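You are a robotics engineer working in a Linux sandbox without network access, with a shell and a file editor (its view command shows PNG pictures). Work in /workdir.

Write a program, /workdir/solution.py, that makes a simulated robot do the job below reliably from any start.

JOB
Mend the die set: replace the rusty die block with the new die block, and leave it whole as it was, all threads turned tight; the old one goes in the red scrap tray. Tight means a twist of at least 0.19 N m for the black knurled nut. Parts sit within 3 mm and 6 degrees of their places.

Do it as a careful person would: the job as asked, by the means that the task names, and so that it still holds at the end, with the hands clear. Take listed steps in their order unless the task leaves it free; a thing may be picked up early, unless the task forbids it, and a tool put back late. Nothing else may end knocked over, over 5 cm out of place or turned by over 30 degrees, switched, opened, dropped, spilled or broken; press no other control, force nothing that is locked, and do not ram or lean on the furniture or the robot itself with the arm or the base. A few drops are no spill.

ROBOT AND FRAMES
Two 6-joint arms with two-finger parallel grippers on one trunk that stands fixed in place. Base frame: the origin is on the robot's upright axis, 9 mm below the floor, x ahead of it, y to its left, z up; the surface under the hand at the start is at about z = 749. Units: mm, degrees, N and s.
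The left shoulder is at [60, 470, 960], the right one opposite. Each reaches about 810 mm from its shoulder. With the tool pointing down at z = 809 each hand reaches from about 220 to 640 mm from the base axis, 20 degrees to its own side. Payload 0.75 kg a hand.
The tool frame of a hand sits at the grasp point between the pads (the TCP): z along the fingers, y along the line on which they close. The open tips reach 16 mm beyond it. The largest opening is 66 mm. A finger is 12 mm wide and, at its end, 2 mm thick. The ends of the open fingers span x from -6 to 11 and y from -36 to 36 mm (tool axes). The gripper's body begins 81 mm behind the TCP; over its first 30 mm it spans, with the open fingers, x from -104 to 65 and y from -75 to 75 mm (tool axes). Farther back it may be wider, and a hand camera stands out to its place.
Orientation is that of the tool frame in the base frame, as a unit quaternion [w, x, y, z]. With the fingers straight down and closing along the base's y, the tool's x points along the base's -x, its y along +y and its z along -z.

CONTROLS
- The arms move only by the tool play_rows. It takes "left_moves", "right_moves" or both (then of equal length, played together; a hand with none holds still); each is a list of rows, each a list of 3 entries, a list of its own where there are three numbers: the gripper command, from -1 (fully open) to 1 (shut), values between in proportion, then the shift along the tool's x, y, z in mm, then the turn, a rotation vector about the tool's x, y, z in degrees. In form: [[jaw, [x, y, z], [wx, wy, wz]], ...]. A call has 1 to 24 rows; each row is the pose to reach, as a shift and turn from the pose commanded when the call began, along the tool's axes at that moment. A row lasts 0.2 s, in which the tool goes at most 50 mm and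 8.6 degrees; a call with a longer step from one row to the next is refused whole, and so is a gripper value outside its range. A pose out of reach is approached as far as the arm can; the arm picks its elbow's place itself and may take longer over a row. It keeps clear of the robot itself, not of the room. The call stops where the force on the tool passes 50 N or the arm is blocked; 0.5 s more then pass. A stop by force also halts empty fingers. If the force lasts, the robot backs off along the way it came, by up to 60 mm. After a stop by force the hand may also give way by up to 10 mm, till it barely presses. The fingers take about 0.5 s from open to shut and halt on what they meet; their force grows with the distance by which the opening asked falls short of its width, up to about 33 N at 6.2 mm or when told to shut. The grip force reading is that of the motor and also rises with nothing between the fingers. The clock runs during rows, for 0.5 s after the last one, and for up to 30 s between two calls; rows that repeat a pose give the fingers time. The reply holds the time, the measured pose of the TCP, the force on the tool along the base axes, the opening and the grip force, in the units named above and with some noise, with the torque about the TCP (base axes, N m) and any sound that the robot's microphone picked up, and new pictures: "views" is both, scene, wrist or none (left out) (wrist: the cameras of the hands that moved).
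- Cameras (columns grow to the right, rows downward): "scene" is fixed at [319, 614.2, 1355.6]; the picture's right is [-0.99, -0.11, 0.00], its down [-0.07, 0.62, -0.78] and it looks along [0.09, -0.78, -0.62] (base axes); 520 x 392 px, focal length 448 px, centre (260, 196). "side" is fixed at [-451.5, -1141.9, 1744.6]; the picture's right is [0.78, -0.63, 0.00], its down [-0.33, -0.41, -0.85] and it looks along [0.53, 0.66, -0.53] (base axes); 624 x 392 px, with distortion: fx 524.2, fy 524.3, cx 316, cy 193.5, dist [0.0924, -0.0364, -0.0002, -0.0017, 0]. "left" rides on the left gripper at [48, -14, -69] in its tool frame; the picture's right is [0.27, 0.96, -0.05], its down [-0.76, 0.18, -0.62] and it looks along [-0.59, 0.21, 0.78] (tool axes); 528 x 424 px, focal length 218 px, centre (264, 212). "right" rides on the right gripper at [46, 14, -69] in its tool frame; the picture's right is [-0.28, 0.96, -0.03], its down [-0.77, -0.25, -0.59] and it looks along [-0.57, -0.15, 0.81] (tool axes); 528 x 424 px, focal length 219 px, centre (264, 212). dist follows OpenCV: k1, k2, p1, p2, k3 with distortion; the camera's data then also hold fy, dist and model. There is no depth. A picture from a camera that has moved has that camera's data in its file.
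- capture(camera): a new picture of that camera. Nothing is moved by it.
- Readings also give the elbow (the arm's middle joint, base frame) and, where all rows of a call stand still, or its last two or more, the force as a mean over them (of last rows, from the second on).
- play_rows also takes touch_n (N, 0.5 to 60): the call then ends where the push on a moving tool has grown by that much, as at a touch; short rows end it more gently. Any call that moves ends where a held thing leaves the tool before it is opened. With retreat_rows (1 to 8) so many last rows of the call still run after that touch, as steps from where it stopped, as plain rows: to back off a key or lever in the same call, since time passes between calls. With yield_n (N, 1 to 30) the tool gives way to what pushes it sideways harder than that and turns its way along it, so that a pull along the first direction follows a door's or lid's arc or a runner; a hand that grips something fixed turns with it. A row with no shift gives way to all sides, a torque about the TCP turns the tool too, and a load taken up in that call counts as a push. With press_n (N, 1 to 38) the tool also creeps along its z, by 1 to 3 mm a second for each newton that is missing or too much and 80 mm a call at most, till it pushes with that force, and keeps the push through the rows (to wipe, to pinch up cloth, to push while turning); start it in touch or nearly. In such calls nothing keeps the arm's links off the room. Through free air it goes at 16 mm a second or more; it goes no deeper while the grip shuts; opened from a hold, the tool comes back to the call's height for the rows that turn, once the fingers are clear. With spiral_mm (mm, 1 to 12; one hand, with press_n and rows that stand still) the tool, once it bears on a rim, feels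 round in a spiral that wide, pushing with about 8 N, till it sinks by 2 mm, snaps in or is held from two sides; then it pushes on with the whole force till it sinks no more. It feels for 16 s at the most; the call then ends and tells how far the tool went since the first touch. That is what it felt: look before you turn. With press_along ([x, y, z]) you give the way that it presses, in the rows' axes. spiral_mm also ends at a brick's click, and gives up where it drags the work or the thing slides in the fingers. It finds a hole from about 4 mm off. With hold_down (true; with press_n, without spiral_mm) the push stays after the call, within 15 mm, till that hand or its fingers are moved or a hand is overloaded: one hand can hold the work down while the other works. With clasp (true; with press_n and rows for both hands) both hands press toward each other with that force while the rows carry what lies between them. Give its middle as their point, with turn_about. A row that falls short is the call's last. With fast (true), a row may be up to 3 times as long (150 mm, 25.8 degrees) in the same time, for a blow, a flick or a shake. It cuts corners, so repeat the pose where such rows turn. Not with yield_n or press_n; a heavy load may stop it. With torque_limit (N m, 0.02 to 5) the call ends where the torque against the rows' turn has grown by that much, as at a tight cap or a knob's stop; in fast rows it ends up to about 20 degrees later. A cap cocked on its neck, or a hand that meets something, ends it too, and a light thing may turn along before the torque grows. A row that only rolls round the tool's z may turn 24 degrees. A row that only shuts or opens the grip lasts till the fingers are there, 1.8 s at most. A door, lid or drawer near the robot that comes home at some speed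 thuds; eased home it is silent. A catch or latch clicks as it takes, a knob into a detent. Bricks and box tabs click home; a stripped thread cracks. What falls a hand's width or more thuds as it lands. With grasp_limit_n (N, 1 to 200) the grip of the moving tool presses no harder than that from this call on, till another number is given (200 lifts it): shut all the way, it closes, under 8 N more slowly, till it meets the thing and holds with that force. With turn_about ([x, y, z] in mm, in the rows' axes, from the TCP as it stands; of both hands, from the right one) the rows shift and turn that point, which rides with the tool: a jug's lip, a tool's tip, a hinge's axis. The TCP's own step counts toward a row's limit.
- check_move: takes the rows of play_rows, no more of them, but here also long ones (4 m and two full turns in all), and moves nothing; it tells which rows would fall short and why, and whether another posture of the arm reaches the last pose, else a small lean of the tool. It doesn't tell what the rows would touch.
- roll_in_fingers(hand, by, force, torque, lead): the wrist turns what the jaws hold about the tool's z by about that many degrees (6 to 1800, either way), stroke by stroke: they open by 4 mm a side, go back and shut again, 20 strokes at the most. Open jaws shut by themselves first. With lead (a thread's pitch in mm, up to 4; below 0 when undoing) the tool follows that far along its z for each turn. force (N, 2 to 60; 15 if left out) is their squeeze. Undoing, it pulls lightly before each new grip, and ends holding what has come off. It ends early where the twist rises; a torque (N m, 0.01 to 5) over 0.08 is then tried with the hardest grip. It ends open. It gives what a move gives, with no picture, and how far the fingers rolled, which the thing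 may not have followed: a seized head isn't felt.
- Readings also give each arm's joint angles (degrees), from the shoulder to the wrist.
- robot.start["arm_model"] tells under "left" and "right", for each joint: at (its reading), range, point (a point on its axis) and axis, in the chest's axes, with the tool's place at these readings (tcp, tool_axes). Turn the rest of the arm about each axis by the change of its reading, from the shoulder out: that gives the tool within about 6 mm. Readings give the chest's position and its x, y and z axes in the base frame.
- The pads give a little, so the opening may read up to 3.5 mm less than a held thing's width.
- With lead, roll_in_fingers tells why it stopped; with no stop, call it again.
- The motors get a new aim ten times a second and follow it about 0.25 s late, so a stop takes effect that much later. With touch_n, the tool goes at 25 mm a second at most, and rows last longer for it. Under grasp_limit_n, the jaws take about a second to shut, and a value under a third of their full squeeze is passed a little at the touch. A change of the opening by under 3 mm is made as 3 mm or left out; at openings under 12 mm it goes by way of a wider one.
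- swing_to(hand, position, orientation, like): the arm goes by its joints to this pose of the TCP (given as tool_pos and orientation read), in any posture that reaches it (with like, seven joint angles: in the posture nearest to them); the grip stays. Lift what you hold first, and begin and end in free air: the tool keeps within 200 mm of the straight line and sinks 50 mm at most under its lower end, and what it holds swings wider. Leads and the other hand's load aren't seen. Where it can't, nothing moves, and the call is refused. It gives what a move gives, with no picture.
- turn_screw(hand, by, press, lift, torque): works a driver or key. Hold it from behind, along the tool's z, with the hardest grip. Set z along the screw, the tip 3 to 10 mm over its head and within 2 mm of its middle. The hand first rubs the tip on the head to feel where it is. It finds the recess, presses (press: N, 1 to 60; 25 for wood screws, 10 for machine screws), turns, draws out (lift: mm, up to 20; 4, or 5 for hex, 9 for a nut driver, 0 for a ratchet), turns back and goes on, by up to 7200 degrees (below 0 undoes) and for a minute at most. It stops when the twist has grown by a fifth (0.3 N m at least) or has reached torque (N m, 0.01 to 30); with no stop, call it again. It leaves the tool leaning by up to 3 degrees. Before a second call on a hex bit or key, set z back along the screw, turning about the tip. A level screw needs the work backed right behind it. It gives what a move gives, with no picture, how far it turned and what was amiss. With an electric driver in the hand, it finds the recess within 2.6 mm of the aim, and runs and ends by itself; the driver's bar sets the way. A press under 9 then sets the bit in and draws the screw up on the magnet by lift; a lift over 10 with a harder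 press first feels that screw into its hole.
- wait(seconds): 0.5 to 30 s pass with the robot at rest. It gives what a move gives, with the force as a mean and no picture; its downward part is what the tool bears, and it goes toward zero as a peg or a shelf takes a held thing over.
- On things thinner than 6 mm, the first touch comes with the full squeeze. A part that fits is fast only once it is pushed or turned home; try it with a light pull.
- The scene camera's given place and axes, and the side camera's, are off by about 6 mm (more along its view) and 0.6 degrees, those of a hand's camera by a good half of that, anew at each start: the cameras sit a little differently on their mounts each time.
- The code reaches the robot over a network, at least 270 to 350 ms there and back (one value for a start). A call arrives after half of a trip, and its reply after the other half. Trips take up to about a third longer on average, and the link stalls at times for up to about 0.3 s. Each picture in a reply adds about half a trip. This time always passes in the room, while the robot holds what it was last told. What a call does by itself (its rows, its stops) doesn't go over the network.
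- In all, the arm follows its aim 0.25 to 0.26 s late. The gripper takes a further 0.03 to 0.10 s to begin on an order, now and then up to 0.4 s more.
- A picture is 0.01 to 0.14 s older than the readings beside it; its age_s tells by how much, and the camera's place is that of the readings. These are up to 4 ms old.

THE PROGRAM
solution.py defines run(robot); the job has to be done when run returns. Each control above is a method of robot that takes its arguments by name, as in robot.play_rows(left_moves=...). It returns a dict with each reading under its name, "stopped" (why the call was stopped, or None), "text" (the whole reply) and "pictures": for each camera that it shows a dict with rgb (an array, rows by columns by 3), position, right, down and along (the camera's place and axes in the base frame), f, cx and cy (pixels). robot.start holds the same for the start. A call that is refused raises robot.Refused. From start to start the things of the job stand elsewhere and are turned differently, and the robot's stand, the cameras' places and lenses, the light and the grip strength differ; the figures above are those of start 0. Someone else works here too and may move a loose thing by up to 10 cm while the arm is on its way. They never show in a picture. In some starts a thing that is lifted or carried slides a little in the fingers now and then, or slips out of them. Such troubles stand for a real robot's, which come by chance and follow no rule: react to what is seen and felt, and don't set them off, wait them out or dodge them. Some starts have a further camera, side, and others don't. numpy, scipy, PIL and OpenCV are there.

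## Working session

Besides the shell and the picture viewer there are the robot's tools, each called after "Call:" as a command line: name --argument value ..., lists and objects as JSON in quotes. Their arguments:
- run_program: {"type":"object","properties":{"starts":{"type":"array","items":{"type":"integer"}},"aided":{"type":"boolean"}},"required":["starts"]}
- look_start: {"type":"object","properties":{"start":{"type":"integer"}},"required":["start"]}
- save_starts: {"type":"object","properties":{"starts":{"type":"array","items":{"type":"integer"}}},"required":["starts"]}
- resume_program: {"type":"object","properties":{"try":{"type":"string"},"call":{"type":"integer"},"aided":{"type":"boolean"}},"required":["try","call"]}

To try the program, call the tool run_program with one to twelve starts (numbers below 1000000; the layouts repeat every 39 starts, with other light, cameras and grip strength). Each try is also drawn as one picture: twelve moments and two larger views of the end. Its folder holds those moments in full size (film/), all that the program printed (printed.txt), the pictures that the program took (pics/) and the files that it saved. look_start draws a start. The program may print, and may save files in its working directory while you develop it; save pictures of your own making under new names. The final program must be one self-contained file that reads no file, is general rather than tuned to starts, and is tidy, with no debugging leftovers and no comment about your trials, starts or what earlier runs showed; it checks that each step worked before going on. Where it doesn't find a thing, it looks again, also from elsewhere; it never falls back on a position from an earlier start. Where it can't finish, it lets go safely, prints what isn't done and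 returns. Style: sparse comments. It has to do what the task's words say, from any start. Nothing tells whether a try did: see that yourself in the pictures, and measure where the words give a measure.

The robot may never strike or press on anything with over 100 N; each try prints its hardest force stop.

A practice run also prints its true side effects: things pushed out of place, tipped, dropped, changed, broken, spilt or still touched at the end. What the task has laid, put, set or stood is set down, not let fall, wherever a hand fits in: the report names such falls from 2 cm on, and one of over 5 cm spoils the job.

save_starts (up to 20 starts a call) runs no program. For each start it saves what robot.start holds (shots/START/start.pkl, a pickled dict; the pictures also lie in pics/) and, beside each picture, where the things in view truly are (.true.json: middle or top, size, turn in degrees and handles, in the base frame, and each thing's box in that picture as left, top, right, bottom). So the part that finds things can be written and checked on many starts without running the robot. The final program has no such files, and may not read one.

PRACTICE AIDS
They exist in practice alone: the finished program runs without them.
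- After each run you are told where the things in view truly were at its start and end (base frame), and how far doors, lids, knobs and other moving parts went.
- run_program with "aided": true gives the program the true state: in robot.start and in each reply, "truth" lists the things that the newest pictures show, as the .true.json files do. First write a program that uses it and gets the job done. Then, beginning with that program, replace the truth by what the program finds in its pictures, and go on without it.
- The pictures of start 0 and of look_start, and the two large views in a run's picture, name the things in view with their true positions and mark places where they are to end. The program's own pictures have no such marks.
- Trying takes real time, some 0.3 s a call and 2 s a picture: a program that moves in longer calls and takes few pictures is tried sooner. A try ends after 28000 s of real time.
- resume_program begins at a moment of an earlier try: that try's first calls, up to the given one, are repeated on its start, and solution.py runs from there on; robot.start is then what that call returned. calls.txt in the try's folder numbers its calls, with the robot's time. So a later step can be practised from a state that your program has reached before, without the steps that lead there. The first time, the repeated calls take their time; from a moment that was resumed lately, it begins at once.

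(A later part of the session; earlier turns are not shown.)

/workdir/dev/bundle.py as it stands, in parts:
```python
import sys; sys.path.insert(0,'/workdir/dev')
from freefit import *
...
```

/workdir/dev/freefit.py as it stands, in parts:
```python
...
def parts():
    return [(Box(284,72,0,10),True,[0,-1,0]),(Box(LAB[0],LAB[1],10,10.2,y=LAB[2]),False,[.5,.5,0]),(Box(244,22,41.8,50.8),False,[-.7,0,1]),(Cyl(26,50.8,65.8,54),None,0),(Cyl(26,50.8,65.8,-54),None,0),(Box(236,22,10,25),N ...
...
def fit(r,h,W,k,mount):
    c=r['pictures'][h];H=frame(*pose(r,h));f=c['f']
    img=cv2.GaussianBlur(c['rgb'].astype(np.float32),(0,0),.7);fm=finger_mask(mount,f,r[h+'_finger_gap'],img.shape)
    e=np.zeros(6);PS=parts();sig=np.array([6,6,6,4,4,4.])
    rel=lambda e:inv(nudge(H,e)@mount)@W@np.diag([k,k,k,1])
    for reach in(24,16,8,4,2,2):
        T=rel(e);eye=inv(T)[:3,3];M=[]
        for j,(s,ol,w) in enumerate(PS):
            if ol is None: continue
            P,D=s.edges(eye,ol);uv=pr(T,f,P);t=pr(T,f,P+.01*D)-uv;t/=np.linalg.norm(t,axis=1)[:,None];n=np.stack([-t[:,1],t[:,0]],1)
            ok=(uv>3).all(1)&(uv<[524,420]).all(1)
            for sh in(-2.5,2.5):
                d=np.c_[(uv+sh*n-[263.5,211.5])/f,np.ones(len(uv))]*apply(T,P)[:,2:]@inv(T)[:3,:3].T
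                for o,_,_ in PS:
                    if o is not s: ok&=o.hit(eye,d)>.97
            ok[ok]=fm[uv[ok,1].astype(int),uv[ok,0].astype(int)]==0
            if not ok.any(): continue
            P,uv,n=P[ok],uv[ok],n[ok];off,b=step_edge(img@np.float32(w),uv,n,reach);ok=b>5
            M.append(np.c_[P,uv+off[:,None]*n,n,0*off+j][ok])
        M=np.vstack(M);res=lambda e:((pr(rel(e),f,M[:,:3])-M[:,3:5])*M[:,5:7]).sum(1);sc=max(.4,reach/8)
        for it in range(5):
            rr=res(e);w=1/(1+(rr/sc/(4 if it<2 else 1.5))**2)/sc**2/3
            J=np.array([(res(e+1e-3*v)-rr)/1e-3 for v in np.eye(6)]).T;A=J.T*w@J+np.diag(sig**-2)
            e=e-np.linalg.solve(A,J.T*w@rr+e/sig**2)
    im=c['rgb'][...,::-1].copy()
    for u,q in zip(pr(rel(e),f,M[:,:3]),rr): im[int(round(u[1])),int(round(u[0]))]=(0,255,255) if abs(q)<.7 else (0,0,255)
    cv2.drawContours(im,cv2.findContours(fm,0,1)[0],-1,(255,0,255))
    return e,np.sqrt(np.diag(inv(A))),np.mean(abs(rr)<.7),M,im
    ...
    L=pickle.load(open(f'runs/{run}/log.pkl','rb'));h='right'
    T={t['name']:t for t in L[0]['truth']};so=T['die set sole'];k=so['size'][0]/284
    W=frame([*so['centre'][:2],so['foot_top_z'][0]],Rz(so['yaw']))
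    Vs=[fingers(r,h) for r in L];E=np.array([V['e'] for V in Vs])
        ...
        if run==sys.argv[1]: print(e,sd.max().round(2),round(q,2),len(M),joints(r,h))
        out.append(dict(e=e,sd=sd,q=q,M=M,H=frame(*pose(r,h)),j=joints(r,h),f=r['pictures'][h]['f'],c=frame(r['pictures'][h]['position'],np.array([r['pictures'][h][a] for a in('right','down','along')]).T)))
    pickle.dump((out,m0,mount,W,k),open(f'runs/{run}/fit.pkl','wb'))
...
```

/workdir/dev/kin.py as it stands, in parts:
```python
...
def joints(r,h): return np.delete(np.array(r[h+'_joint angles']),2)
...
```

```bash
cd /workdir; cat > dev/p1_geom.py <<'E'
"""Replace the rusty die block of a die set, guided by the wrist cameras."""
import cv2
import numpy as np
from numpy.linalg import inv, norm
from scipy.spatial.transform import Rotation

UP = np.array([0.0, 0.0, 1.0])


# ---------------------------------------------------------------- geometry

def rot(vector):
    return cv2.Rodrigues(np.radians(np.asarray(vector, float)))[0]


def rot_y(angle):
    return rot([0, angle, 0])


def rot_z(angle):
    return rot([0, 0, angle])


def rotvec(R):
    return Rotation.from_matrix(R[:3, :3]).as_rotvec(degrees=True)


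def frame(p=(0, 0, 0), R=None):
    T = np.eye(4)
    T[:3, 3] = p
    if R is not None:
        T[:3, :3] = R[:3, :3]
    return T


def nudge(T, d):
    """T shifted by d[:3] and turned about its own origin by d[3:]."""
    return frame(T[:3, 3] + d[:3], rot(d[3:]) @ T[:3, :3])


def shifted(T, d):
    return frame(T[:3, 3] + d, T)


def apply(T, points):
    return np.asarray(points, float) @ T[:3, :3].T + T[:3, 3]


def difference(A, B):
    return np.r_[A[:3, 3] - B[:3, 3], rotvec(A[:3, :3] @ B[:3, :3].T)]


def unit(v):
    return v / np.maximum(norm(v, axis=-1, keepdims=True), 1e-9)


def heading(v):
    return np.degrees(np.arctan2(v[1], v[0]))


def wrap(angle, period=360):
    return (angle + period / 2) % period - period / 2


def tilt(T):
    return np.degrees(np.arccos(np.clip(abs(T[2, 2]), 0, 1)))


class Box:
    def __init__(self, length, width, z0, z1, y=0.0):
        self.lo = np.array([-length / 2, y - width / 2, z0])
        self.hi = np.array([length / 2, y + width / 2, z1])

    def hit(self, eye, rays):
        a, b = (self.lo - eye) / rays, (self.hi - eye) / rays
        near, far = np.minimum(a, b).max(1), np.maximum(a, b).min(1)
        return np.where((near < far) & (far > 0), near, np.inf)

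    def edges(self, eye, top_only):
        """Points on the outline as seen from eye, their tangents, and a point within."""
        facing = np.array([eye < self.lo, eye > self.hi])
        middle = (self.lo + self.hi) / 2
        if top_only:
            facing &= np.array([[0, 0, 0], [0, 0, 1]], bool)
            middle[2] = self.hi[2]
        ends = np.array([self.lo, self.hi])
        points, tangents = [np.zeros((0, 3))], [np.zeros((0, 3))]
        for a, b, c in ((0, 1, 2), (1, 2, 0), (2, 0, 1)):
            length = self.hi[a] - self.lo[a]
            count = int(max(length / 4, min(length / 2, 10)))
            for i, j in ((0, 0), (0, 1), (1, 0), (1, 1)):
                if facing[i, b] != facing[j, c]:
                    p = np.zeros((count, 3))
                    p[:, a] = np.linspace(self.lo[a] + 2.5, self.hi[a] - 2.5, count)
                    p[:, b], p[:, c] = ends[i, b], ends[j, c]
                    points.append(p)
                    tangents.append(np.tile(np.eye(3)[a], (count, 1)))
        return np.vstack(points), np.vstack(tangents), middle


class Cylinder:
    def __init__(self, diameter, z0, z1, x=0.0):
        self.r, self.z0, self.z1 = diameter / 2, z0, z1
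        self.foot = np.array([x, 0.0, 0.0])

    def hit(self, eye, rays):
        o = eye - self.foot
        a, b = (rays[:, :2] ** 2).sum(1), rays[:, :2] @ o[:2]
        square = b * b - a * (o[:2] @ o[:2] - self.r ** 2)
        root = np.sqrt(np.maximum(square, 0))
        u, v = (self.z0 - o[2]) / rays[:, 2], (self.z1 - o[2]) / rays[:, 2]
        near = np.maximum((-b - root) / a, np.minimum(u, v))
        far = np.minimum((-b + root) / a, np.maximum(u, v))
        return np.where((square > 0) & (near < far) & (far > 0), near, np.inf)

    def edges(self, eye, top_only):
        o = eye - self.foot
        angles = np.linspace(0, 2 * np.pi, int(12 + 2 * self.r), endpoint=False)
        out = np.c_[np.cos(angles), np.sin(angles), 0 * angles]
        if top_only:
            out = out[:len(out) * int(o[2] > self.z1)]
            top = self.foot + self.z1 * UP
            return top + self.r * out, np.cross(UP, out), top
        points, tangents = [], []
        for z, cap_seen in ((self.z0, o[2] < self.z0), (self.z1, o[2] > self.z1)):
            rim = out[(out @ o > self.r) != cap_seen]
            points.append(self.r * rim + z * UP)
            tangents.append(np.cross(UP, rim))
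        if norm(o[:2]) > 1.5 * self.r:
            heights = np.arange(self.z0 + 1, self.z1 - 0.5, 2.0)
            half = np.degrees(np.arccos(self.r / norm(o[:2])))
            for side in (-half, half):
                points.append(self.r * rot_z(heading(o) + side)[:, 0] + np.outer(heights, UP))
                tangents.append(np.tile(UP, (len(heights), 1)))
        return self.foot + np.vstack(points), np.vstack(tangents), self.foot + (self.z0 + self.z1) / 2 * UP


E
cat > dev/p2_parts.py <<'E'
# ---------------------------------------------------------------- the parts

# Nominal sizes in mm; the common scale of all parts is measured.
STUDS = (-54.0, 54.0)
PINS = (-108.0, 0.0, 108.0)
SOLE_TOP, STUD_TOP = 10.0, 56.2
BLOCK_HEIGHT, RETAINER_HEIGHT, NUT_HEIGHT = 15.0, 9.0, 15.0
RETAINER_SEAT = 41.8
NUT_SEAT = RETAINER_SEAT + RETAINER_HEIGHT
PIN_HEAD, PIN_SHANK = 16.0, 14.0

# Mixes of red, green and blue in which a face outshines its surroundings.
DARK = (0.0, -0.7, -0.3)
BLUE = (-0.5, 0.0, 1.0)
STEEL = (0.0, 0.0, 1.0)
RUST = (1.0, -1.4, 0.0)
BRASS = (0.3, 1.0, -0.9)
LABEL = (0.5, 0.5, 0.0)
RED = (1.0, -1.0, 0.0)


class Outline:
    def __init__(self, solid, tone, top_only=False, hole=False):
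        self.solid, self.top_only, self.hole = solid, top_only or hole, hole
        self.tone = np.float32(tone) * (-1 if hole else 1)


class Part:
    """A rigid thing, placed relative to the room, another part or a hand."""

    def __init__(self, name, size, solids, outlines):
        self.name, self.size, self.solids, self.outlines = name, np.array(size, float), solids, outlines
        self.parent = None
        self.origin = None


def holes(places, diameter, z, tone):
    return [Outline(Cylinder(diameter, z, z, x), tone, hole=True) for x in places]


def make_sole():
    plate = Box(283.4, 71.8, 0, SOLE_TOP)
    label = Box(84.5, 12.6, SOLE_TOP, SOLE_TOP + 0.3, y=-24.8)
    studs = [Cylinder(10, SOLE_TOP, RETAINER_SEAT, x) for x in STUDS]
    tips = [Cylinder(6, RETAINER_SEAT, STUD_TOP, x) for x in STUDS]
    return Part("sole", (284, 72, SOLE_TOP), [plate] + studs + tips,
                [Outline(plate, DARK), Outline(label, LABEL, top_only=True)])


def make_block(name, tone, top_only):
    bar = Box(236, 22, 0, BLOCK_HEIGHT)
    bores = holes(STUDS, 11.5, BLOCK_HEIGHT, tone) + holes(PINS, 7.6, BLOCK_HEIGHT, tone)
    return Part(name, (236, 22, BLOCK_HEIGHT), [bar], [Outline(bar, tone, top_only)] + bores)


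def make_retainer():
    bar = Box(244, 22.3, 0, RETAINER_HEIGHT)
    return Part("retainer", (244, 22, RETAINER_HEIGHT), [bar],
                [Outline(bar, BLUE, top_only=True)] + holes(STUDS, 8, RETAINER_HEIGHT, BLUE))


def make_nut():
    body = Cylinder(25.7, 0, NUT_HEIGHT)
    return Part("nut", (26, 26, NUT_HEIGHT), [body],
                [Outline(body, DARK)] + holes([0], 6.2, NUT_HEIGHT, (0.4, 0.4, 0.4)))


def make_pin():
    head, shank = Cylinder(13, 0, PIN_HEAD), Cylinder(7, -PIN_SHANK, 0)
    return Part("punch pin", (13, 13, PIN_HEAD), [head, shank], [Outline(head, BRASS, top_only=True)])


def make_tray():
    shell = Box(290, 130, 0, 35)
    return Part("scrap tray", (290, 130, 35), [], [Outline(shell, RED)])


E
cat > dev/p3_vision.py <<'E'
# ---------------------------------------------------------------- seeing

TIP_Z = 16.0
FINGER_HULLS = (
    [[-1, 0, 16], [9, 0, 16], [9, 2, 16], [-1, 2, 16], [20, 26, -40], [20, 5, -40], [-25, 6, -50], [-22, 30, -50]],
    [[x, y, z] for x, z in ((18, -30), (27, -42), (27, -54), (15, -66), (-25, -66), (-25, -50)) for y in (3, 36)],
)


def finger_outline(gap, camera_side):
    """Points on the fingers' silhouettes in the tool frame, their tangents, and points within."""
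    points, tangents, within = [], [], []
    for side in (-1, 1):
        near = side * camera_side > 0
        front, back = np.array([9.0, gap / 2, TIP_Z]), np.array([-0.7, gap / 2, TIP_Z])
        lines = ((front + [0, 0.57 if near else -0.42, 0], [0.2, 0.435 if near else 0.45, -1], 1.4, 28),
                 (back - [0, 0.25 if near else 0.42, 0], [-0.374, 0.105, -1] if near else [-0.36, 0.1, -1], 2, 40),
                 (back, [1, 0, 0], 1.9, 7.8))
        mirror = np.array([1, side, 1])
        for start, along, first, last in lines:
            for t in np.linspace(first, last, 16):
                points.append((start + t * np.array(along)) * mirror)
                tangents.append(along * mirror)
                within.append([2, side * (gap / 2 + 5), -5])
    return np.array(points), np.array(tangents, float), np.array(within)


class View:
    """A picture, with the readings of the hand that took it."""

    def __init__(self, picture, hand=None):
        self.rgb = picture["rgb"]
        self.image = cv2.GaussianBlur(self.rgb.astype(np.float32), (0, 0), 0.7)
        self.f = picture["f"]
        self.centre = np.array([picture["cx"], picture["cy"]]) - 0.5
        self.given = frame(picture["position"], np.array([picture[a] for a in ("right", "down", "along")]).T)
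        self.hand, self.joints, self.gap = hand, None, None
        self.covered = np.zeros(self.rgb.shape[:2], np.uint8)

    def pixels(self, points):
        return points[..., :2] / np.maximum(points[..., 2:], 3.0) * self.f + self.centre

    def rays(self, pixels):
        return np.c_[(pixels - self.centre) / self.f, np.ones(len(pixels))]

    def mask_fingers(self, mount):
        self.covered[:] = 0
        for side in (-1, 1):
            for hull in FINGER_HULLS:
                corners = (np.array(hull) + [0, self.gap / 2, 0]) * [1, side, 1]
                outline = cv2.convexHull(self.pixels(apply(inv(mount), corners)).round().astype(np.int32))
                cv2.fillConvexPoly(self.covered, outline, 1)
        self.covered = cv2.dilate(self.covered, np.ones((5, 5), np.uint8))

    def shows(self, pixels):
        height, width = self.covered.shape
        ok = ((pixels > 3) & (pixels < [width - 4, height - 4])).all(1)
        at = pixels[ok].round().astype(int)
        ok[ok] = self.covered[at[:, 1], at[:, 0]] == 0
        return ok

    def outward(self, T, points, tangents, within):
        """Pixels of outline points and the outline's outward normals there."""
        at = self.pixels(apply(T, points))
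        along = unit(self.pixels(apply(T, points + 0.01 * tangents)) - at)
        normals = np.c_[-along[:, 1], along[:, 0]]
        inward = self.pixels(apply(T, points + 0.01 * (within - points))) - at
        return at, normals * -np.sign((normals * inward).sum(1))[:, None]

    def steps(self, at, normals, tone, reach, ceiling=None):
        """Offset along each normal at which the tone falls most sharply, and by how much."""
        reach = np.broadcast_to(reach, len(at))[:, None]
        offsets = np.arange(-np.ceil(reach.max()) - 1, np.ceil(reach.max()) + 1.01, 0.5)
        along = np.c_[-normals[:, 1], normals[:, 0]]
        profile = 0
        for side in (-1, 0, 1):
            grid = ((at + side * along)[:, None] + offsets[:, None] * normals[:, None]).astype(np.float32)
            profile = profile + cv2.remap(self.image, grid, None, cv2.INTER_LINEAR,
                                          borderMode=cv2.BORDER_REPLICATE) @ tone / 3
        if ceiling:
            profile = np.maximum(profile, -ceiling)
        hidden = cv2.remap(self.covered, grid, None, cv2.INTER_NEAREST)[:, 1:-1]
        fall, offsets = profile[:, :-2] - profile[:, 2:], offsets[1:-1]
        peak = np.zeros(fall.shape, bool)
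        peak[:, 1:-1] = (fall[:, 1:-1] >= fall[:, :-2]) & (fall[:, 1:-1] > fall[:, 2:])
        merit = fall * (1 - 0.5 * (offsets / reach) ** 2) * (peak & (abs(offsets) <= reach) & (hidden == 0))
        rows, best = np.arange(len(at)), merit[:, 1:-1].argmax(1) + 1
        a, b, c = fall[rows, best - 1], fall[rows, best], fall[rows, best + 1]
        fine = 0.25 * np.clip((c - a) / np.maximum(2 * b - a - c, 1e-3), -1, 1)
        return offsets[best] + fine, b * (merit[rows, best] > 0)


class Belief:
    """Joint Gaussian estimate of named groups of numbers."""

    def __init__(self):
        self.x, self.P, self.slots = np.zeros(0), np.zeros((0, 0)), {}

    def __getitem__(self, key):
        return self.x[self.slots[key]]

    def reset(self, key, spread, value=0.0):
        if key not in self.slots:
            self.slots[key] = len(self.x) + np.arange(len(spread))
            self.x, self.P = np.pad(self.x, (0, len(spread))), np.pad(self.P, (0, len(spread)))
        i = self.slots[key]
        self.x[i] = value
        self.P[i, :] = self.P[:, i] = 0
        self.P[i, i] = np.square(spread)

    def loosen(self, key, spread, keep=1.0):
        i = self.slots[key]
        self.x[i] *= keep
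        self.P[i, :] *= keep
        self.P[:, i] *= keep
        self.P[i, i] += np.square(spread)

    def jacobian(self, function, indices):
        base, columns = function(), []
        for i in indices:
            self.x[i] += 1e-4
            columns.append((function() - base) / 1e-4)
            self.x[i] -= 1e-4
        return base, np.stack(columns, -1)

    def snapshot(self):
        return self.x.copy(), self.P.copy()

    def restore(self, snapshot):
        self.x, self.P = snapshot[0].copy(), snapshot[1].copy()


class World:
    """Where the parts and the hands truly are, kept up by fitting outlines to pictures."""

    def __init__(self):
        self.belief = Belief()
        self.belief.reset("scale", [0.05], 1.0)
        self.parts = []

    @property
    def scale(self):
        return self.belief["scale"][0]

    def pose(self, part, view=None):
        if part is None:
            return np.eye(4)
        if not isinstance(part, Part):
            return part.pose(view.joints if view is not None and view.hand is part else None)
        local = nudge(part.origin, self.belief[part])
        if isinstance(part.parent, Part):
            local[:3, 3] *= self.scale
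        return self.pose(part.parent, view) @ local

    def point(self, part, local):
        return apply(self.pose(part), self.scale * np.asarray(local, float))

    def put(self, part, parent, origin, spread):
        """Place a part anew; an origin on another part is in nominal mm."""
        part.parent, part.origin = parent, origin
        self.belief.reset(part, spread)
        if part not in self.parts:
            self.parts.append(part)

    def hand_over(self, part, parent, spread):
        self.put(part, parent, inv(self.pose(parent)) @ self.pose(part), spread)

    def camera(self, view):
        return view.given if view.hand is None else view.hand.pose(view.joints) @ view.hand.mount

    def to_camera(self, view, part):
        return inv(self.camera(view)) @ self.pose(part, view) @ np.diag([self.scale] * 3 + [1])

    def unknowns(self, view, part):
        keys = ["scale"] + (view.hand.errors if view.hand else [])
        while isinstance(part, Part):
            keys.append(part)
            part = part.parent
        keys += part.errors if part else []
        return np.unique(np.concatenate([self.belief.slots[key] for key in keys]))

    def visible(self, view, part, transforms):
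        """Yields each outline of the part with its unhidden points, their pixels and normals."""
        T = transforms[part]
        for outline in part.outlines:
            points, tangents, within = outline.solid.edges(inv(T)[:3, 3], outline.top_only)
            at, normals = view.outward(T, points, tangents, within)
            depth = apply(T, points)[:, 2]
            ok = view.shows(at) & (depth > 25)
            points, at, normals, depth = points[ok], at[ok], normals[ok], depth[ok]
            rays = view.rays(np.vstack([at - 1.5 * normals, at + 1.5 * normals]))
            nearest = np.full(len(rays), np.inf)
            for other, S in transforms.items() if len(at) else ():
                back = inv(S)
                for solid in other.solids:
                    if solid is not outline.solid and not (other is part and outline.hole):
                        nearest = np.minimum(nearest, solid.hit(back[:3, 3], rays @ back[:3, :3].T + 1e-12))
            ok = nearest.reshape(2, -1).min(0) > 0.98 * depth
            if ok.any():
                yield outline, points[ok], at[ok], normals[ok]

    def fit(self, view, parts):
        """Update the belief from the parts' outlines; gives each part's matched and visible points."""
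        belief = self.belief
        prior, P = belief.snapshot()
        used = np.unique(np.concatenate([self.unknowns(view, part) for part in parts]))
        spread = P[np.ix_(used, used)]
        weight, information, found = inv(spread), None, {}
        for shrink in (1, 0.6, 0.3, 0.15, 0, 0):
            transforms = {part: self.to_camera(view, part) for part in self.parts}
            rows, misses, widths, owners = [], [], [], []
            found = {part: Match() for part in parts}
            for part in parts:
                own = self.unknowns(view, part)
                outlines = list(self.visible(view, part, transforms))
                if outlines:
                    T, dT = belief.jacobian(lambda: self.to_camera(view, part), own)
                for outline, points, at, normals in outlines:
                    seen = apply(T, points)
                    slope = np.c_[normals, -(normals * seen[:, :2]).sum(1) / seen[:, 2]] * view.f / seen[:, 2:]
                    J = np.zeros((len(at), len(used)))
                    J[:, np.searchsorted(used, own)] = np.einsum(
                        "ni,ijk,nj->nk", slope, dT[:3], np.c_[points, np.ones(len(at))], optimize=True)
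                    reach = np.maximum(2.0, shrink * np.minimum(2.5 * np.sqrt((J @ spread * J).sum(1)), 24))
                    offset, strength = view.steps(at, normals, outline.tone, reach)
                    rows.append(J)
                    misses.append(np.where(strength > 2.5, offset, 1e3))
                    widths.append(np.maximum(0.35, reach / 7))
                    owners.append((part, outline, at))
            if not rows:
                belief.restore((prior, P))
                return found
            J, miss, width = np.vstack(rows), np.concatenate(misses), np.concatenate(widths)
            step = np.zeros(len(used))
            for tolerance in (5, 3, 2, 1.5, 1.5):
                w = 1 / (1 + ((miss - J @ step) / width / tolerance) ** 2) / width ** 2 / 4 * (miss < 1e3)
                information = J.T * w @ J + weight
                step = np.linalg.solve(information, J.T * w @ miss + weight @ (prior - belief.x)[used])
            belief.x[used] += step
            rest = np.split(abs(miss - J @ step), np.cumsum([len(m) for m in misses])[:-1])
            for (part, outline, at), error in zip(owners, rest):
                found[part].add(outline, at, error < 0.9)
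        gain = P[:, used] @ weight
        belief.x = prior + gain @ (belief.x - prior)[used]
        P = P - gain @ (spread - inv(information)) @ gain.T
        belief.P = (P + P.T) / 2
        return found


class Match:
    """How much of a part's expected outline a picture bears out."""

    def __init__(self):
        self.seen = self.good = self.hole_seen = self.hole_good = 0
        self.marks = []

    def add(self, outline, at, good):
        self.seen, self.good = self.seen + len(good), self.good + good.sum()
        if outline.hole:
            self.hole_seen, self.hole_good = self.hole_seen + len(good), self.hole_good + good.sum()
        self.marks.append((at, good))

    @property
    def share(self):
        return self.good / max(self.seen, 8)


def fit_mount(view, given):
    """The camera's true place on the hand, from the open fingers; also the share of them matched."""
    points, tangents, within = finger_outline(view.gap, given[1, 3])
    spread = np.array([2.5, 2.5, 3.5, 0.25, 0.25, 0.25])
    error = np.zeros(6)

    def project(e):
        return view.pixels(apply(inv(nudge(given, e)), points))

    for reach in (28, 20, 12, 6, 3, 2, 2):
        at, normals = view.outward(inv(nudge(given, error)), points, tangents, within)
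        offset, strength = view.steps(at, normals, np.float32([-0.3, -0.55, -0.15]), reach, 75 if reach > 3 else None)
        ok = (strength > 6) & view.shows(at)
        J = np.stack([((project(error + 1e-3 * e) - at) * normals).sum(1) / 1e-3 for e in np.eye(6)], 1)
        width, step = max(0.3, reach / 10), np.zeros(6)
        for tolerance in (5, 3, 1.5, 1.5):
            w = ok / (1 + ((offset - J @ step) / width / tolerance) ** 2) / width ** 2 / 3
            step = np.linalg.solve(J.T * w @ J + np.diag(spread ** -2), J.T * w @ offset - error / spread ** 2)
        error += step
    good = ok & (abs(offset - J @ step) < 0.6)
    return error, good.reshape(6, -1).mean(1).min()


E
cat > dev/p4_hand.py <<'E'
# ---------------------------------------------------------------- the arms

UPPER_ARM = np.array([59.55, 0.0, 300.0])
FOREARM, WRIST_TO_TCP, FULL_GAP = 300.0, 199.8, 66.0
JOINT_LOW = np.array([-170, -100, 16, -100, 8, -166])
JOINT_HIGH = np.array([170, 66.5, 172, 100, 120, 166])
SLACK = np.array([0.6, 0.6, 0.8, 0.25, 0.25, 0.15])


class Failure(Exception):
    pass


class Hand:
    """One arm. Poses are true ones; joint angles are those read, mirrored for the left arm."""

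    def __init__(self, robot, name, world):
        self.robot, self.name, self.world = robot, name, world
        start = robot.start
        self.shoulder = np.array(start["arm_model"][name]["point"][1]) + np.round(start["chest position"])
        self.errors = [(name, "offsets"), (name, "slack")]
        world.belief.reset(self.errors[0], [1.3, 0.9, 1.0, 3.0, 1.5, 2.5])
        world.belief.reset(self.errors[1], SLACK)
        self.read(start)
        self.command = self.forward(self.joints)
        self.opening = FULL_GAP
        self.load = None
        self.seen_from = self.joints
        # A moving joint comes to rest at command + sag - band * direction.
        self.sag = np.array([0.0, 0.45, 0.0, 0.0, 0.1, 0.0])
        self.band = np.array([0.18, 1.15, 0.5, 0.12, 0.3, 0.27])
        self.doubt = np.tile(np.diag([0.3, 0.15]) ** 2, (6, 1, 1))
        self.given_mount = inv(self.command) @ View(start["pictures"][name]).given
        self.mount, self.mount_fits = self.given_mount, []

    def forward(self, q):
        upper = rot_z(q[0]) @ rot_y(q[1])
        fore = upper @ rot_y(q[2])
        tool = fore @ rot_z(q[3]) @ rot_y(q[4]) @ rot_z(q[5])
        return frame(self.shoulder + upper @ UPPER_ARM + FOREARM * fore[:, 2] + WRIST_TO_TCP * tool[:, 2], tool)

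    def inverse(self, T):
        wrist = T[:3, 3] - WRIST_TO_TCP * T[:3, 2] - self.shoulder
        upper, crook = norm(UPPER_ARM), np.arctan2(UPPER_ARM[0], UPPER_ARM[2])
        bend = np.arccos(np.clip((wrist @ wrist - upper ** 2 - FOREARM ** 2) / (2 * upper * FOREARM), -1, 1))
        lean = np.arctan2(norm(wrist[:2]), wrist[2]) - np.arctan2(FOREARM * np.sin(bend), upper + FOREARM * np.cos(bend))
        arm = [heading(wrist), np.degrees(lean - crook), np.degrees(bend + crook)]
        R = (rot_z(arm[0]) @ rot_y(arm[1] + arm[2])).T @ T[:3, :3]
        return np.array(arm + [heading(R[:, 2]), np.degrees(np.arccos(np.clip(R[2, 2], -1, 1))),
                               heading([-R[2, 0], R[2, 1]])])

    def pose(self, joints=None):
        belief = self.world.belief
        q = self.joints if joints is None else joints
        return nudge(self.forward(q + belief[self.errors[0]]), belief[self.errors[1]])

    def solve(self, T):
        belief = self.world.belief
        return self.inverse(nudge(T, -belief[self.errors[1]])) - belief[self.errors[0]]

    def margin(self, T):
        """Degrees left to the nearest joint limit at this pose."""
        q = self.solve(T)
        return min(((q - JOINT_LOW) / [1, 1, 2, 1, 1, 1]).min(), (JOINT_HIGH - q).min())

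    def read(self, reply):
        w, x, y, z = reply[self.name + "_orientation"]
        self.joints = self.inverse(frame(reply[self.name + "_tool_pos"], Rotation.from_quat([x, y, z, w]).as_matrix()))
        self.gap = reply[self.name + "_finger_gap"]
        self.force = np.array(reply[self.name + "_ft_force"])
        self.moment = np.array(reply[self.name + "_moment"])
        self.reply = reply

    def view(self, picture=None):
        view = View(picture or self.robot.capture(camera=self.name)["pictures"][self.name], self)
        view.joints = self.joints = self.inverse(view.given @ inv(self.given_mount))
        view.gap = self.gap
        if self.gap > FULL_GAP - 2 and len(self.mount_fits) < 8:
            error, share = fit_mount(view, self.given_mount)
            if share > 0.6:
                self.mount_fits.append(error)
                self.mount = nudge(self.given_mount, np.median(self.mount_fits, 0))
        view.mask_fingers(self.mount)
        keep = np.exp(-0.02 - norm((self.joints - self.seen_from) * [1, 1, 1, 1, 1, 0.3]) / 40)
        self.world.belief.loosen(self.errors[1], SLACK * np.sqrt(1 - keep ** 2), keep)
        self.seen_from = self.joints
        return view

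    def play(self, commands, **options):
        """Send joint commands as rows, with rows between where a step would be too long."""
        poses, last = [], self.command
        for q in commands:
            goal = self.forward(np.clip(q, JOINT_LOW - 1, JOINT_HIGH + 1))
            d = difference(goal, last)
            count = int(max(norm(d[:3]) / 48, norm(d[3:]) / 8.3)) + 1
            poses += [nudge(last, d * (i + 1) / count) for i in range(count)]
            last = goal
        jaw = float(np.clip(1 - 2 * self.opening / FULL_GAP, -1, 1))
        for first in range(0, len(poses), 24):
            steps = [inv(self.command) @ T for T in poses[first:first + 24]]
            rows = [[jaw, T[:3, 3].tolist(), rotvec(T).tolist()] for T in steps]
            self.read(self.robot.play_rows(**{self.name + "_moves": rows}, **options))
            self.command = self.command @ steps[-1]
            if self.reply["stopped"]:
                self.command = self.forward(self.joints)
                self.doubt[:, 0, 0] += 1.0
                return False
        return True

    def follow(self, path, rest=1, push=0.0, learn=True, **options):
        """Lead the joints along a path, ahead of it by what friction holds back."""
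        at, commands = self.joints.copy(), []
        way = np.zeros(6)
        for q in path:
            moving = abs(q - at) > 0.04
            way = np.where(moving, np.sign(q - at), way)
            at = np.where(moving, q, at)
            commands.append(at + way * self.band - self.sag + push)
        before = self.joints
        done = self.play(commands + commands[-1:] * rest, **options)
        if done and learn:
            for j in np.flatnonzero(way):
                stuck = abs(self.joints[j] - before[j]) < 0.06
                h = np.array([1, -way[j]])
                self.doubt[j] += np.diag([0.04, 0.01]) ** 2
                gain = self.doubt[j] @ h / (h @ self.doubt[j] @ h + (0.3 if stuck else 0.15) ** 2)
                self.doubt[j] -= np.outer(gain, h @ self.doubt[j])
                self.sag[j] += gain[0] * (self.joints[j] - at[j])
                self.band[j] += gain[1] * (self.joints[j] - at[j])
        return done

    def line(self, goal, speed):
        start, end = self.pose(), self.solve(goal)
        way = goal[:3, 3] - start[:3, 3]
        count = int(max(norm(way) / (0.2 * speed), abs(end - self.joints)[3:].max() / 8)) + 1
        path = []
        for t in np.arange(1, count + 1) / count:
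            turned = self.pose(self.joints + t * (end - self.joints))
            path.append(self.solve(frame(start[:3, 3] + t * way, turned)))
        return path

    def move(self, goal, speed=150, **options):
        return self.follow(self.line(goal, speed), **options)

    def grip(self, opening, **options):
        self.opening = opening
        self.follow([self.joints], rest=3, learn=False, **options)


E
cat > dev/dbg.py <<'E'
import os,pickle,builtins
for _f in sorted(os.listdir('/workdir/dev')):
    if _f[0]=='p' and _f[1].isdigit() and _f.endswith('.py'): exec(compile(open('/workdir/dev/'+_f).read(),_f,'exec'))
np.set_printoptions(precision=2,suppress=True,linewidth=200)
def draw(view,found,text=''):
    im=cv2.resize(view.rgb[...,::-1],None,fx=2,fy=2,interpolation=cv2.INTER_CUBIC)
    for m in found.values():
        for at,good in m.marks:
            for u,g in zip(at,good): cv2.circle(im,(int(2*u[0]+1),int(2*u[1]+1)),1,(0,255,255) if g else (0,0,255),-1)
    cv2.putText(im,text,(4,40),0,.7,(255,0,255),2)
    return im
def tr(r,name): return [(t['centre'],t['yaw'],t['tilt']) for t in r.get('truth',[]) if t['name']==name and 'centre' in t]
E
cat > solution.py <<'E'
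import sys; sys.path.insert(0,'/workdir/dev')
from dbg import *
def run(robot):
    T={t['name']:t for t in robot.start['truth']};so=T['die set sole']
    w=World();R=Hand(robot,'right',w);L=Hand(robot,'left',w)
    sole,ret,old=make_sole(),make_retainer(),make_block('old',RUST,False);nuts=[make_nut(),make_nut()];pins=[make_pin() for _ in PINS]
    w.put(sole,None,frame([*so['centre'][:2],so['foot_top_z'][0]],rot_z(so['yaw'])),[1,1,1,.1,.1,1])
    w.put(ret,sole,frame([0,0,RETAINER_SEAT]),[.3,.3,.2,.2,.1,.2]);w.put(old,sole,frame([0,0,SOLE_TOP]),[.3,.3,.2,.2,.1,.2])
    for n,x in zip(nuts,STUDS): w.put(n,sole,frame([x,0,NUT_SEAT+.5]),[.2,.2,.6,.2,.2,.1])
    for n,x in zip(pins,PINS): w.put(n,old,frame([x,0,15]),[.2,.2,.2,.2,.2,.1])
    N=[0]
    def look(parts,pic=None):
        v=R.view(pic);f=w.fit(v,parts);N[0]+=1;cv2.imwrite(f'fit{N[0]:02d}.jpg',draw(v,f))
        print('look',N[0],[(p.name,m.seen,round(m.share,2)) for p,m in f.items()],'k %.3f'%w.scale,w.belief[R.errors[0]],w.belief[R.errors[1]],len(R.mount_fits))
    def st(t,G=None): print(t,R.reply['time'],R.pose()[:3,3] if G is None else difference(R.pose(),G),'gap',R.gap,R.reply['right_finger_force'],R.force,R.moment,R.reply['stopped'],[l for l in R.reply['text'].split('\n') if not l.startswith(('left_','right_','chest','time','right joints'))])
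    def mv(G,**k): R.move(G,**k);st('move',G)
    def truth(*n):
        r=robot.capture(camera='side');print('TRUTH',[tr(r,a) for a in n])
    down=lambda y:rot_z(y)@np.diag([-1.,1,-1])
    L.move(frame([350,400,1050],down(0)))
    look([sole,ret],robot.start['pictures']['right'])
    c=w.point(sole,[0,0,66]);yaw=wrap(so['yaw']-45,180)+45
    for y,z in((yaw-60,110),(yaw+30,80)): mv(frame(c+z*UP,down(y)));look([sole,ret]+nuts)
    for i,n in enumerate(nuts):
        G=lambda z:frame(w.point(n,[0,0,2])+(16+z)*UP,down(yaw))
        R.opening=46;mv(G(30));look([sole,ret]+nuts);mv(G(0),speed=50);look([sole,ret]+nuts);mv(G(0))
        R.grip(0);st('grip',G(0));look([sole,ret]+nuts)
        truth('black knurled nut','die set sole')
        for j in range(2):
            R.read(robot.roll_in_fingers(hand='right',by=-1800,lead=-1.5,force=30,torque=.6));st('roll',G(0));print(R.joints)
            truth('black knurled nut','die set sole')
            if R.gap<27:break
        R.command=R.forward(R.joints);R.doubt[:,0,0]+=1
        w.hand_over(n,R,[2,2,3,2,2,.1])
        mv(shifted(R.pose(),25*UP));look([sole,ret]+nuts)
        G=frame([350+50*i,-300,so['foot_top_z'][0]+18],down(yaw));mv(shifted(G,70*UP));mv(G,speed=60);R.grip(46);w.hand_over(n,None,[2,2,2,1,1,.1]);mv(shifted(G,90*UP))
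    G=lambda z:frame(w.point(ret,[0,0,-2])+(16+z)*UP,down(yaw))
    mv(G(50));look([sole,ret]);mv(G(0),speed=50);R.grip(0);st('grip',G(0));G0=G(0);w.hand_over(ret,R,[2,2,2,2,2,2]);mv(shifted(G0,30*UP),speed=40);look([sole,ret,old]+pins);truth('blue retainer','die set sole')
    G=frame([490,-130,so['foot_top_z'][0]+18],down(yaw));mv(shifted(G,70*UP));look([ret]);mv(G,speed=60);R.grip(46);w.hand_over(ret,None,[2,2,2,1,1,1]);mv(shifted(G,90*UP));look([ret,sole])
    R.opening=66
    for x,y,z in((0,0,50),(54,-90,30),(-54,-90,30)): mv(frame(w.point(sole,[x,0,56+z]),down(yaw+y)));look([sole,old]+pins)
    mv(frame(w.point(sole,[30,-30,70]),down(yaw-90)@rot_y(-25)));look([sole,old]+pins)
    R.opening=46
    G=lambda z:frame(w.point(old,[0,0,2])+(16+z)*UP,down(yaw))
    mv(G(70));mv(G(0),speed=50);R.grip(0);st('grip',G(0));G0=G(0);w.hand_over(old,R,[2,2,2,2,2,2]);R.doubt[:,0,0]+=1;mv(shifted(G0,30*UP),speed=40);print(R.sag,R.band);mv(shifted(G0,70*UP),speed=40);print(R.sag,R.band);look([sole,old]+pins);truth('rusty die block','die set sole','punch pin')
E
```

```text
(no output)
```

Call:
run_program --starts '[13]' --aided true

```text
start 13: the program ran to its end; ended at 158 s after 68 calls; force stops 1, the hardest at 61 N; side effects: none; picture: runs/007_start13/film.png
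truly, at the start (base frame, mm): die set sole middle [372.0, -103.0, 769.0], turned -81.0 degrees; new die block middle [505.0, -433.0, 760.0], turned -17.0 degrees; punch pin middle [388.0, -204.0, 767.0], turned -81.0 degrees; blue retainer middle [372.0, -103.0, 786.0], turned -81.0 degrees; black knurled nut middle [363.0, -52.0, 797.0], turned -81.0 degrees; black knurled nut middle [380.0, -154.0, 798.0], turned -37.0 degrees; rusty die block middle [372.0, -103.0, 759.0], turned -81.0 degrees; red scrap tray top [505.0, 260.0, 746.0], turned -107.0 degrees; die set leaflet middle [704.0, -121.0, 875.0], turned -89.0 degrees; red scrap tray middle [505.0, 260.0, 759.0], turned -107.0 degrees; spares board middle [454.0, -465.0, 752.0], turned -88.0 degrees
truly, at the end (base frame, mm): die set sole middle [315.0, -337.0, 769.0], turned -115.0 degrees; new die block middle [498.0, -486.0, 760.0], turned -1.0 degrees; punch pin middle [271.0, -430.0, 767.0], turned -103.0 degrees; blue retainer middle [315.0, -337.0, 786.0], turned -115.0 degrees; black knurled nut middle [336.0, -291.0, 797.0], turned -128.0 degrees; black knurled nut middle [293.0, -384.0, 798.0], turned -71.0 degrees; rusty die block middle [314.0, -337.0, 759.0], turned -115.0 degrees; red scrap tray top [505.0, 260.0, 746.0], turned -107.0 degrees; die set leaflet middle [704.0, -121.0, 875.0], turned -89.0 degrees; red scrap tray middle [505.0, 260.0, 759.0], turned -107.0 degrees
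 0.951 [ 1.25  0.17 -0.32 -2.78 -0.48  0.43] [-0.02  0.    0.01  0.    0.   -0.  ] 3
move 137.7 [ 1.05 -0.58  0.98  0.03 -0.35 -0.56] gap 65.9 0.0 [11.9 11.7 -3.9] [-0.18  0.13  0.04] None ['stops so far: 1, the hardest at 61 N']
look 17 [('sole', 176, np.float64(0.01)), ('old', 124, np.float64(0.02)), ('punch pin', 0, 0.0), ('punch pin', 25, np.float64(0.0)), ('punch pin', 18, np.float64(0.06))] k 0.952 [ 1.26  0.2  -0.41 -2.77 -0.42  0.43] [ 0.06  0.31 -0.25  0.08 -0.01  0.01] 4
move 140.2 [-0.51  0.12 -0.54 -0.19 -0.05 -0.5 ] gap 65.9 0.0 [-10.6 -14.4   1.3] [ 0.19 -0.21  0.06] None ['stops so far: 1, the hardest at 61 N']
look 18 [('sole', 189, np.float64(0.0)), ('old', 148, np.float64(0.0)), ('punch pin', 25, np.float64(0.0)), ('punch pin', 17, np.float64(0.0)), ('punch pin', 20, np.float64(0.2))] k 0.954 [ 1.29  0.17 -0.49 -2.87 -0.26  0.17] [ 0.42  0.08  0.62 -0.18 -0.1   0.08] 5
move 143.1 [ 1.    0.6   2.59  0.4  -0.48 -0.24] gap 65.9 0.0 [ 6.5 11.5 -5.3] [-0.23  0.05 -0.11] None ['stops so far: 1, the hardest at 61 N']
look 19 [('sole', 169, np.float64(0.01)), ('old', 129, np.float64(0.0)), ('punch pin', 0, 0.0), ('punch pin', 25, np.float64(0.0)), ('punch pin', 0, 0.0)] k 0.954 [ 1.31  0.17 -0.48 -2.89 -0.29  0.19] [ 0.06  0.13 -0.12  0.03 -0.02  0.01] 6
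move 148.1 [ 0.28 -0.35  0.62  0.04  0.05  0.83] gap 46.0 0.0 [-11.2 -10.7  -0.1] [ 0.11 -0.21  0.  ] None ['stops so far: 1, the hardest at 61 N']
move 150.8 [-0.07 -0.61  0.43 -0.02  0.12  0.01] gap 46.0 0.1 [3.9 3.2 4.8] [-0.22  0.15  0.04] None ['stops so far: 1, the hardest at 61 N']
grip 152.4 [-0.58 -0.3   0.13 -0.01  0.12  0.01] gap 0.0 19.3 [-0.9  0.4 -1.4] [ 0.12 -0.19  0.  ] None ['stops so far: 1, the hardest at 61 N']
move 154.2 [-1.02 -1.05 -1.68 -0.07  0.05 -0.04] gap 0.0 19.5 [-1.6 -1.4 -7.8] [ 0.2  -0.13 -0.05] None ['stops so far: 1, the hardest at 61 N']
[-0.07  0.1   0.43 -0.04 -0.16 -0.14] [0.15 1.12 0.49 0.15 0.18 0.5 ]
move 156.5 [ 0.37  0.68  0.13 -0.02 -0.05  0.51] gap 0.0 19.5 [-0.6 -1.2 -7.8] [ 0.23 -0.13 -0.08] None ['stops so far: 1, the hardest at 61 N']
[-0.07  0.16  0.31 -0.04 -0.11 -0.38] [0.15 1.12 0.49 0.15 0.18 0.46]
look 20 [('sole', 84, np.float64(0.0)), ('old', 50, np.float64(0.0)), ('punch pin', 0, 0.0), ('punch pin', 0, 0.0), ('punch pin', 0, 0.0)] k 0.954 [ 1.31  0.17 -0.48 -2.89 -0.29  0.19] [ 0.01  0.02 -0.02  0.   -0.    0.  ] 6
TRUTH [[([314.0, -337.0, 759.0], -115.0, 0)], [([315.0, -337.0, 769.0], -115.0, 0)], [([271.0, -430.0, 767.0], -103.0, 0)]]
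```

```bash
cd /workdir; head -26 runs/007_start13/printed.txt | sed 's/np.float64//g' | cut -c1-520
```

```text
look 1 [('sole', 231, (1.0)), ('retainer', 123, (0.98))] k 0.952 [ 1.2   0.32 -0.65 -2.65 -0.13  0.78] [ 0.02  0.1   0.06 -0.07 -0.   -0.  ] 1
move 5.4 [ 0.38 -0.25  0.13  0.05 -0.13  0.12] gap 65.9 0.1 [ -8.9 -10.   -1.2] [-0.27  0.12 -0.01] None []
look 2 [('sole', 202, (1.0)), ('retainer', 106, (0.97)), ('nut', 69, (0.78)), ('nut', 69, (0.71))] k 0.950 [ 1.27  0.2  -0.3  -2.81 -0.5   0.62] [-0.05 -0.03  0.05 -0.02 -0.12 -0.  ] 2
move 9.5 [-0.56  0.09 -1.43 -0.03  0.2  -0.08] gap 65.9 0.0 [2.3 2.2 3.7] [-0.21  0.12  0.  ] None []
look 3 [('sole', 151, (0.83)), ('retainer', 85, (0.99)), ('nut', 69, (0.41)), ('nut', 55, (0.67))] k 0.949 [ 1.24  0.2  -0.18 -2.76 -0.66  0.66] [-0.24 -0.16 -0.26  0.1  -0.06  0.01] 2
move 12.2 [ 1.15  0.65  0.2  -0.05 -0.23 -0.01] gap 46.0 0.1 [ -9.2 -14.3   2.1] [-0.21  0.16  0.02] None []
look 4 [('sole', 109, (0.99)), ('retainer', 64, (1.0)), ('nut', 69, (0.54)), ('nut', 0, 0.0)] k 0.950 [ 1.26  0.17 -0.2  -2.83 -0.62  0.44] [-0.08 -0.07 -0.14  0.09 -0.16  0.01] 2
move 14.6 [ 1.17  0.09 -1.28 -0.13 -0.09 -0.22] gap 46.0 0.1 [2.9 4.5 3.1] [-0.2   0.12  0.06] None []
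look 5 [('sole', 104, (1.0)), ('retainer', 61, (0.98)), ('nut', 69, (0.7)), ('nut', 0, 0.0)] k 0.951 [ 1.24  0.18 -0.28 -2.8  -0.53  0.47] [-0.02 -0.1  -0.02  0.08 -0.15  0.  ] 2
move 16.4 [-0.75  0.35 -2.19 -0.16  0.11  0.05] gap 46.0 0.0 [ 7.1  8.4 -6.4] [ 0.2  -0.16 -0.05] None []
grip 18.0 [-1.03 -0.06 -2.09 -0.26  0.18  0.37] gap 23.6 33.1 [-8.1 -9.6 -0.3] [ 0.31 -0.52  0.02] None []
look 6 [('sole', 81, (0.99)), ('retainer', 59, (0.93)), ('nut', 45, (0.73)), ('nut', 0, 0.0)] k 0.952 [ 1.22  0.21 -0.39 -2.78 -0.44  0.31] [ 0.33  0.07  0.03  0.09 -0.2  -0.06] 2
TRUTH [[([362.0, -53.0, 797.0], -80.0, 0), ([380.0, -154.0, 798.0], -36.0, 0)], [([371.0, -104.0, 769.0], -80.0, 0)]]
roll 42.5 [ 0.36 -2.68 -3.64 -0.09  0.84 69.85] gap 36.9 0.2 [7.  8.  0.4] [-0.25  0.13  0.01] the twist at the wrist rose to the torque asked for ['fingers rolled: -59.0', 'strokes: 2', 'stopped: the twist at the wrist rose to the torque asked for']
[  52.47   42.98   73.72    3.11   64.89 -115.67]
TRUTH [[([363.0, -55.0, 797.0], -16.0, 0), ([449.0, -110.0, 798.0], 12.0, 0)], [([406.0, -82.0, 769.0], -32.0, 0)]]
roll 76.9 [  2.32  -0.57  -1.59  -0.85   1.39 129.94] gap 65.9 0.1 [ 0.6 -0.3  2.4] [ 0.01 -0.43 -0.07] the force on the tool changed by as much as was asked; the commanded pose is now the measured one ['stopped: the force on the tool changed by as much as was asked; the commanded pose is now the measured one', 'fingers rolled: -6.0', 'strokes: 1']
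[  52.84   43.46   72.36    1.95   65.95 -174.9 ]
TRUTH [[([363.0, -56.0, 797.0], -12.0, 0), ([458.0, -93.0, 798.0], 23.0, 0)], [([411.0, -75.0, 769.0], -21.0, 0)]]
move 79.1 [ -4.09  -7.14 -17.28  -1.97   1.11  -7.63] gap 21.9 32.8 [  1.1  -1.5 -15.2] [ 0.5  -0.08  0.02] None []
look 7 [('sole', 74, (0.01)), ('retainer', 76, (0.05)), ('nut', 45, (0.8)), ('nut', 0, 0.0)] k 0.951 [ 1.25  0.17 -0.31 -2.78 -0.49  0.39] [-0.43  0.17  0.42  0.05 -0.03 -0.  ] 2
move 86.6 [ 4.88  4.55  8.02  1.58 -1.18  8.09] gap 21.9 32.6 [ 13.4   9.6 -19. ] [-0.05 -0.12  0.13] None []
move 88.7 [ 6.37  4.78 53.28  1.21 -2.16  7.44] gap 21.7 33.0 [-6.1 -2.8  2.6] [-0.12 -0.24  0.01] stopped in row 6 (right hand): the force on the tool passed its limit at 61 N (the readings are from after the stop); the commanded pose is now the measured one ['stops so far: 1, the hardest at 61 N', 'stopped in row 6 (right hand): the force on the tool passed its limit at 61 N (the readings are from after the stop); the commanded pose is now the measured one']
move 91.8 [ 5.81  2.05 11.01  0.43 -2.19  2.32] gap 45.6 0.1 [ -2.1  -0.8 -10.2] [ 0.09 -0.26  0.09] None ['stops so far: 1, the hardest at 61 N']
move 93.9 [-0.51 -3.13 -5.48 -0.94  0.33  0.38] gap 45.6 0.1 [-10.7  -9.9   0.9] [ 0.11 -0.21  0.06] None ['stops so far: 1, the hardest at 61 N']
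look 8 [('sole', 191, (0.01)), ('retainer', 143, (0.0)), ('nut', 0, 0.0), ('nut', 69, (0.0))] k 0.951 [ 1.24  0.18 -0.35 -2.77 -0.46  0.46] [-0.05  0.07  0.11  0.02 -0.03  0.  ] 2
```

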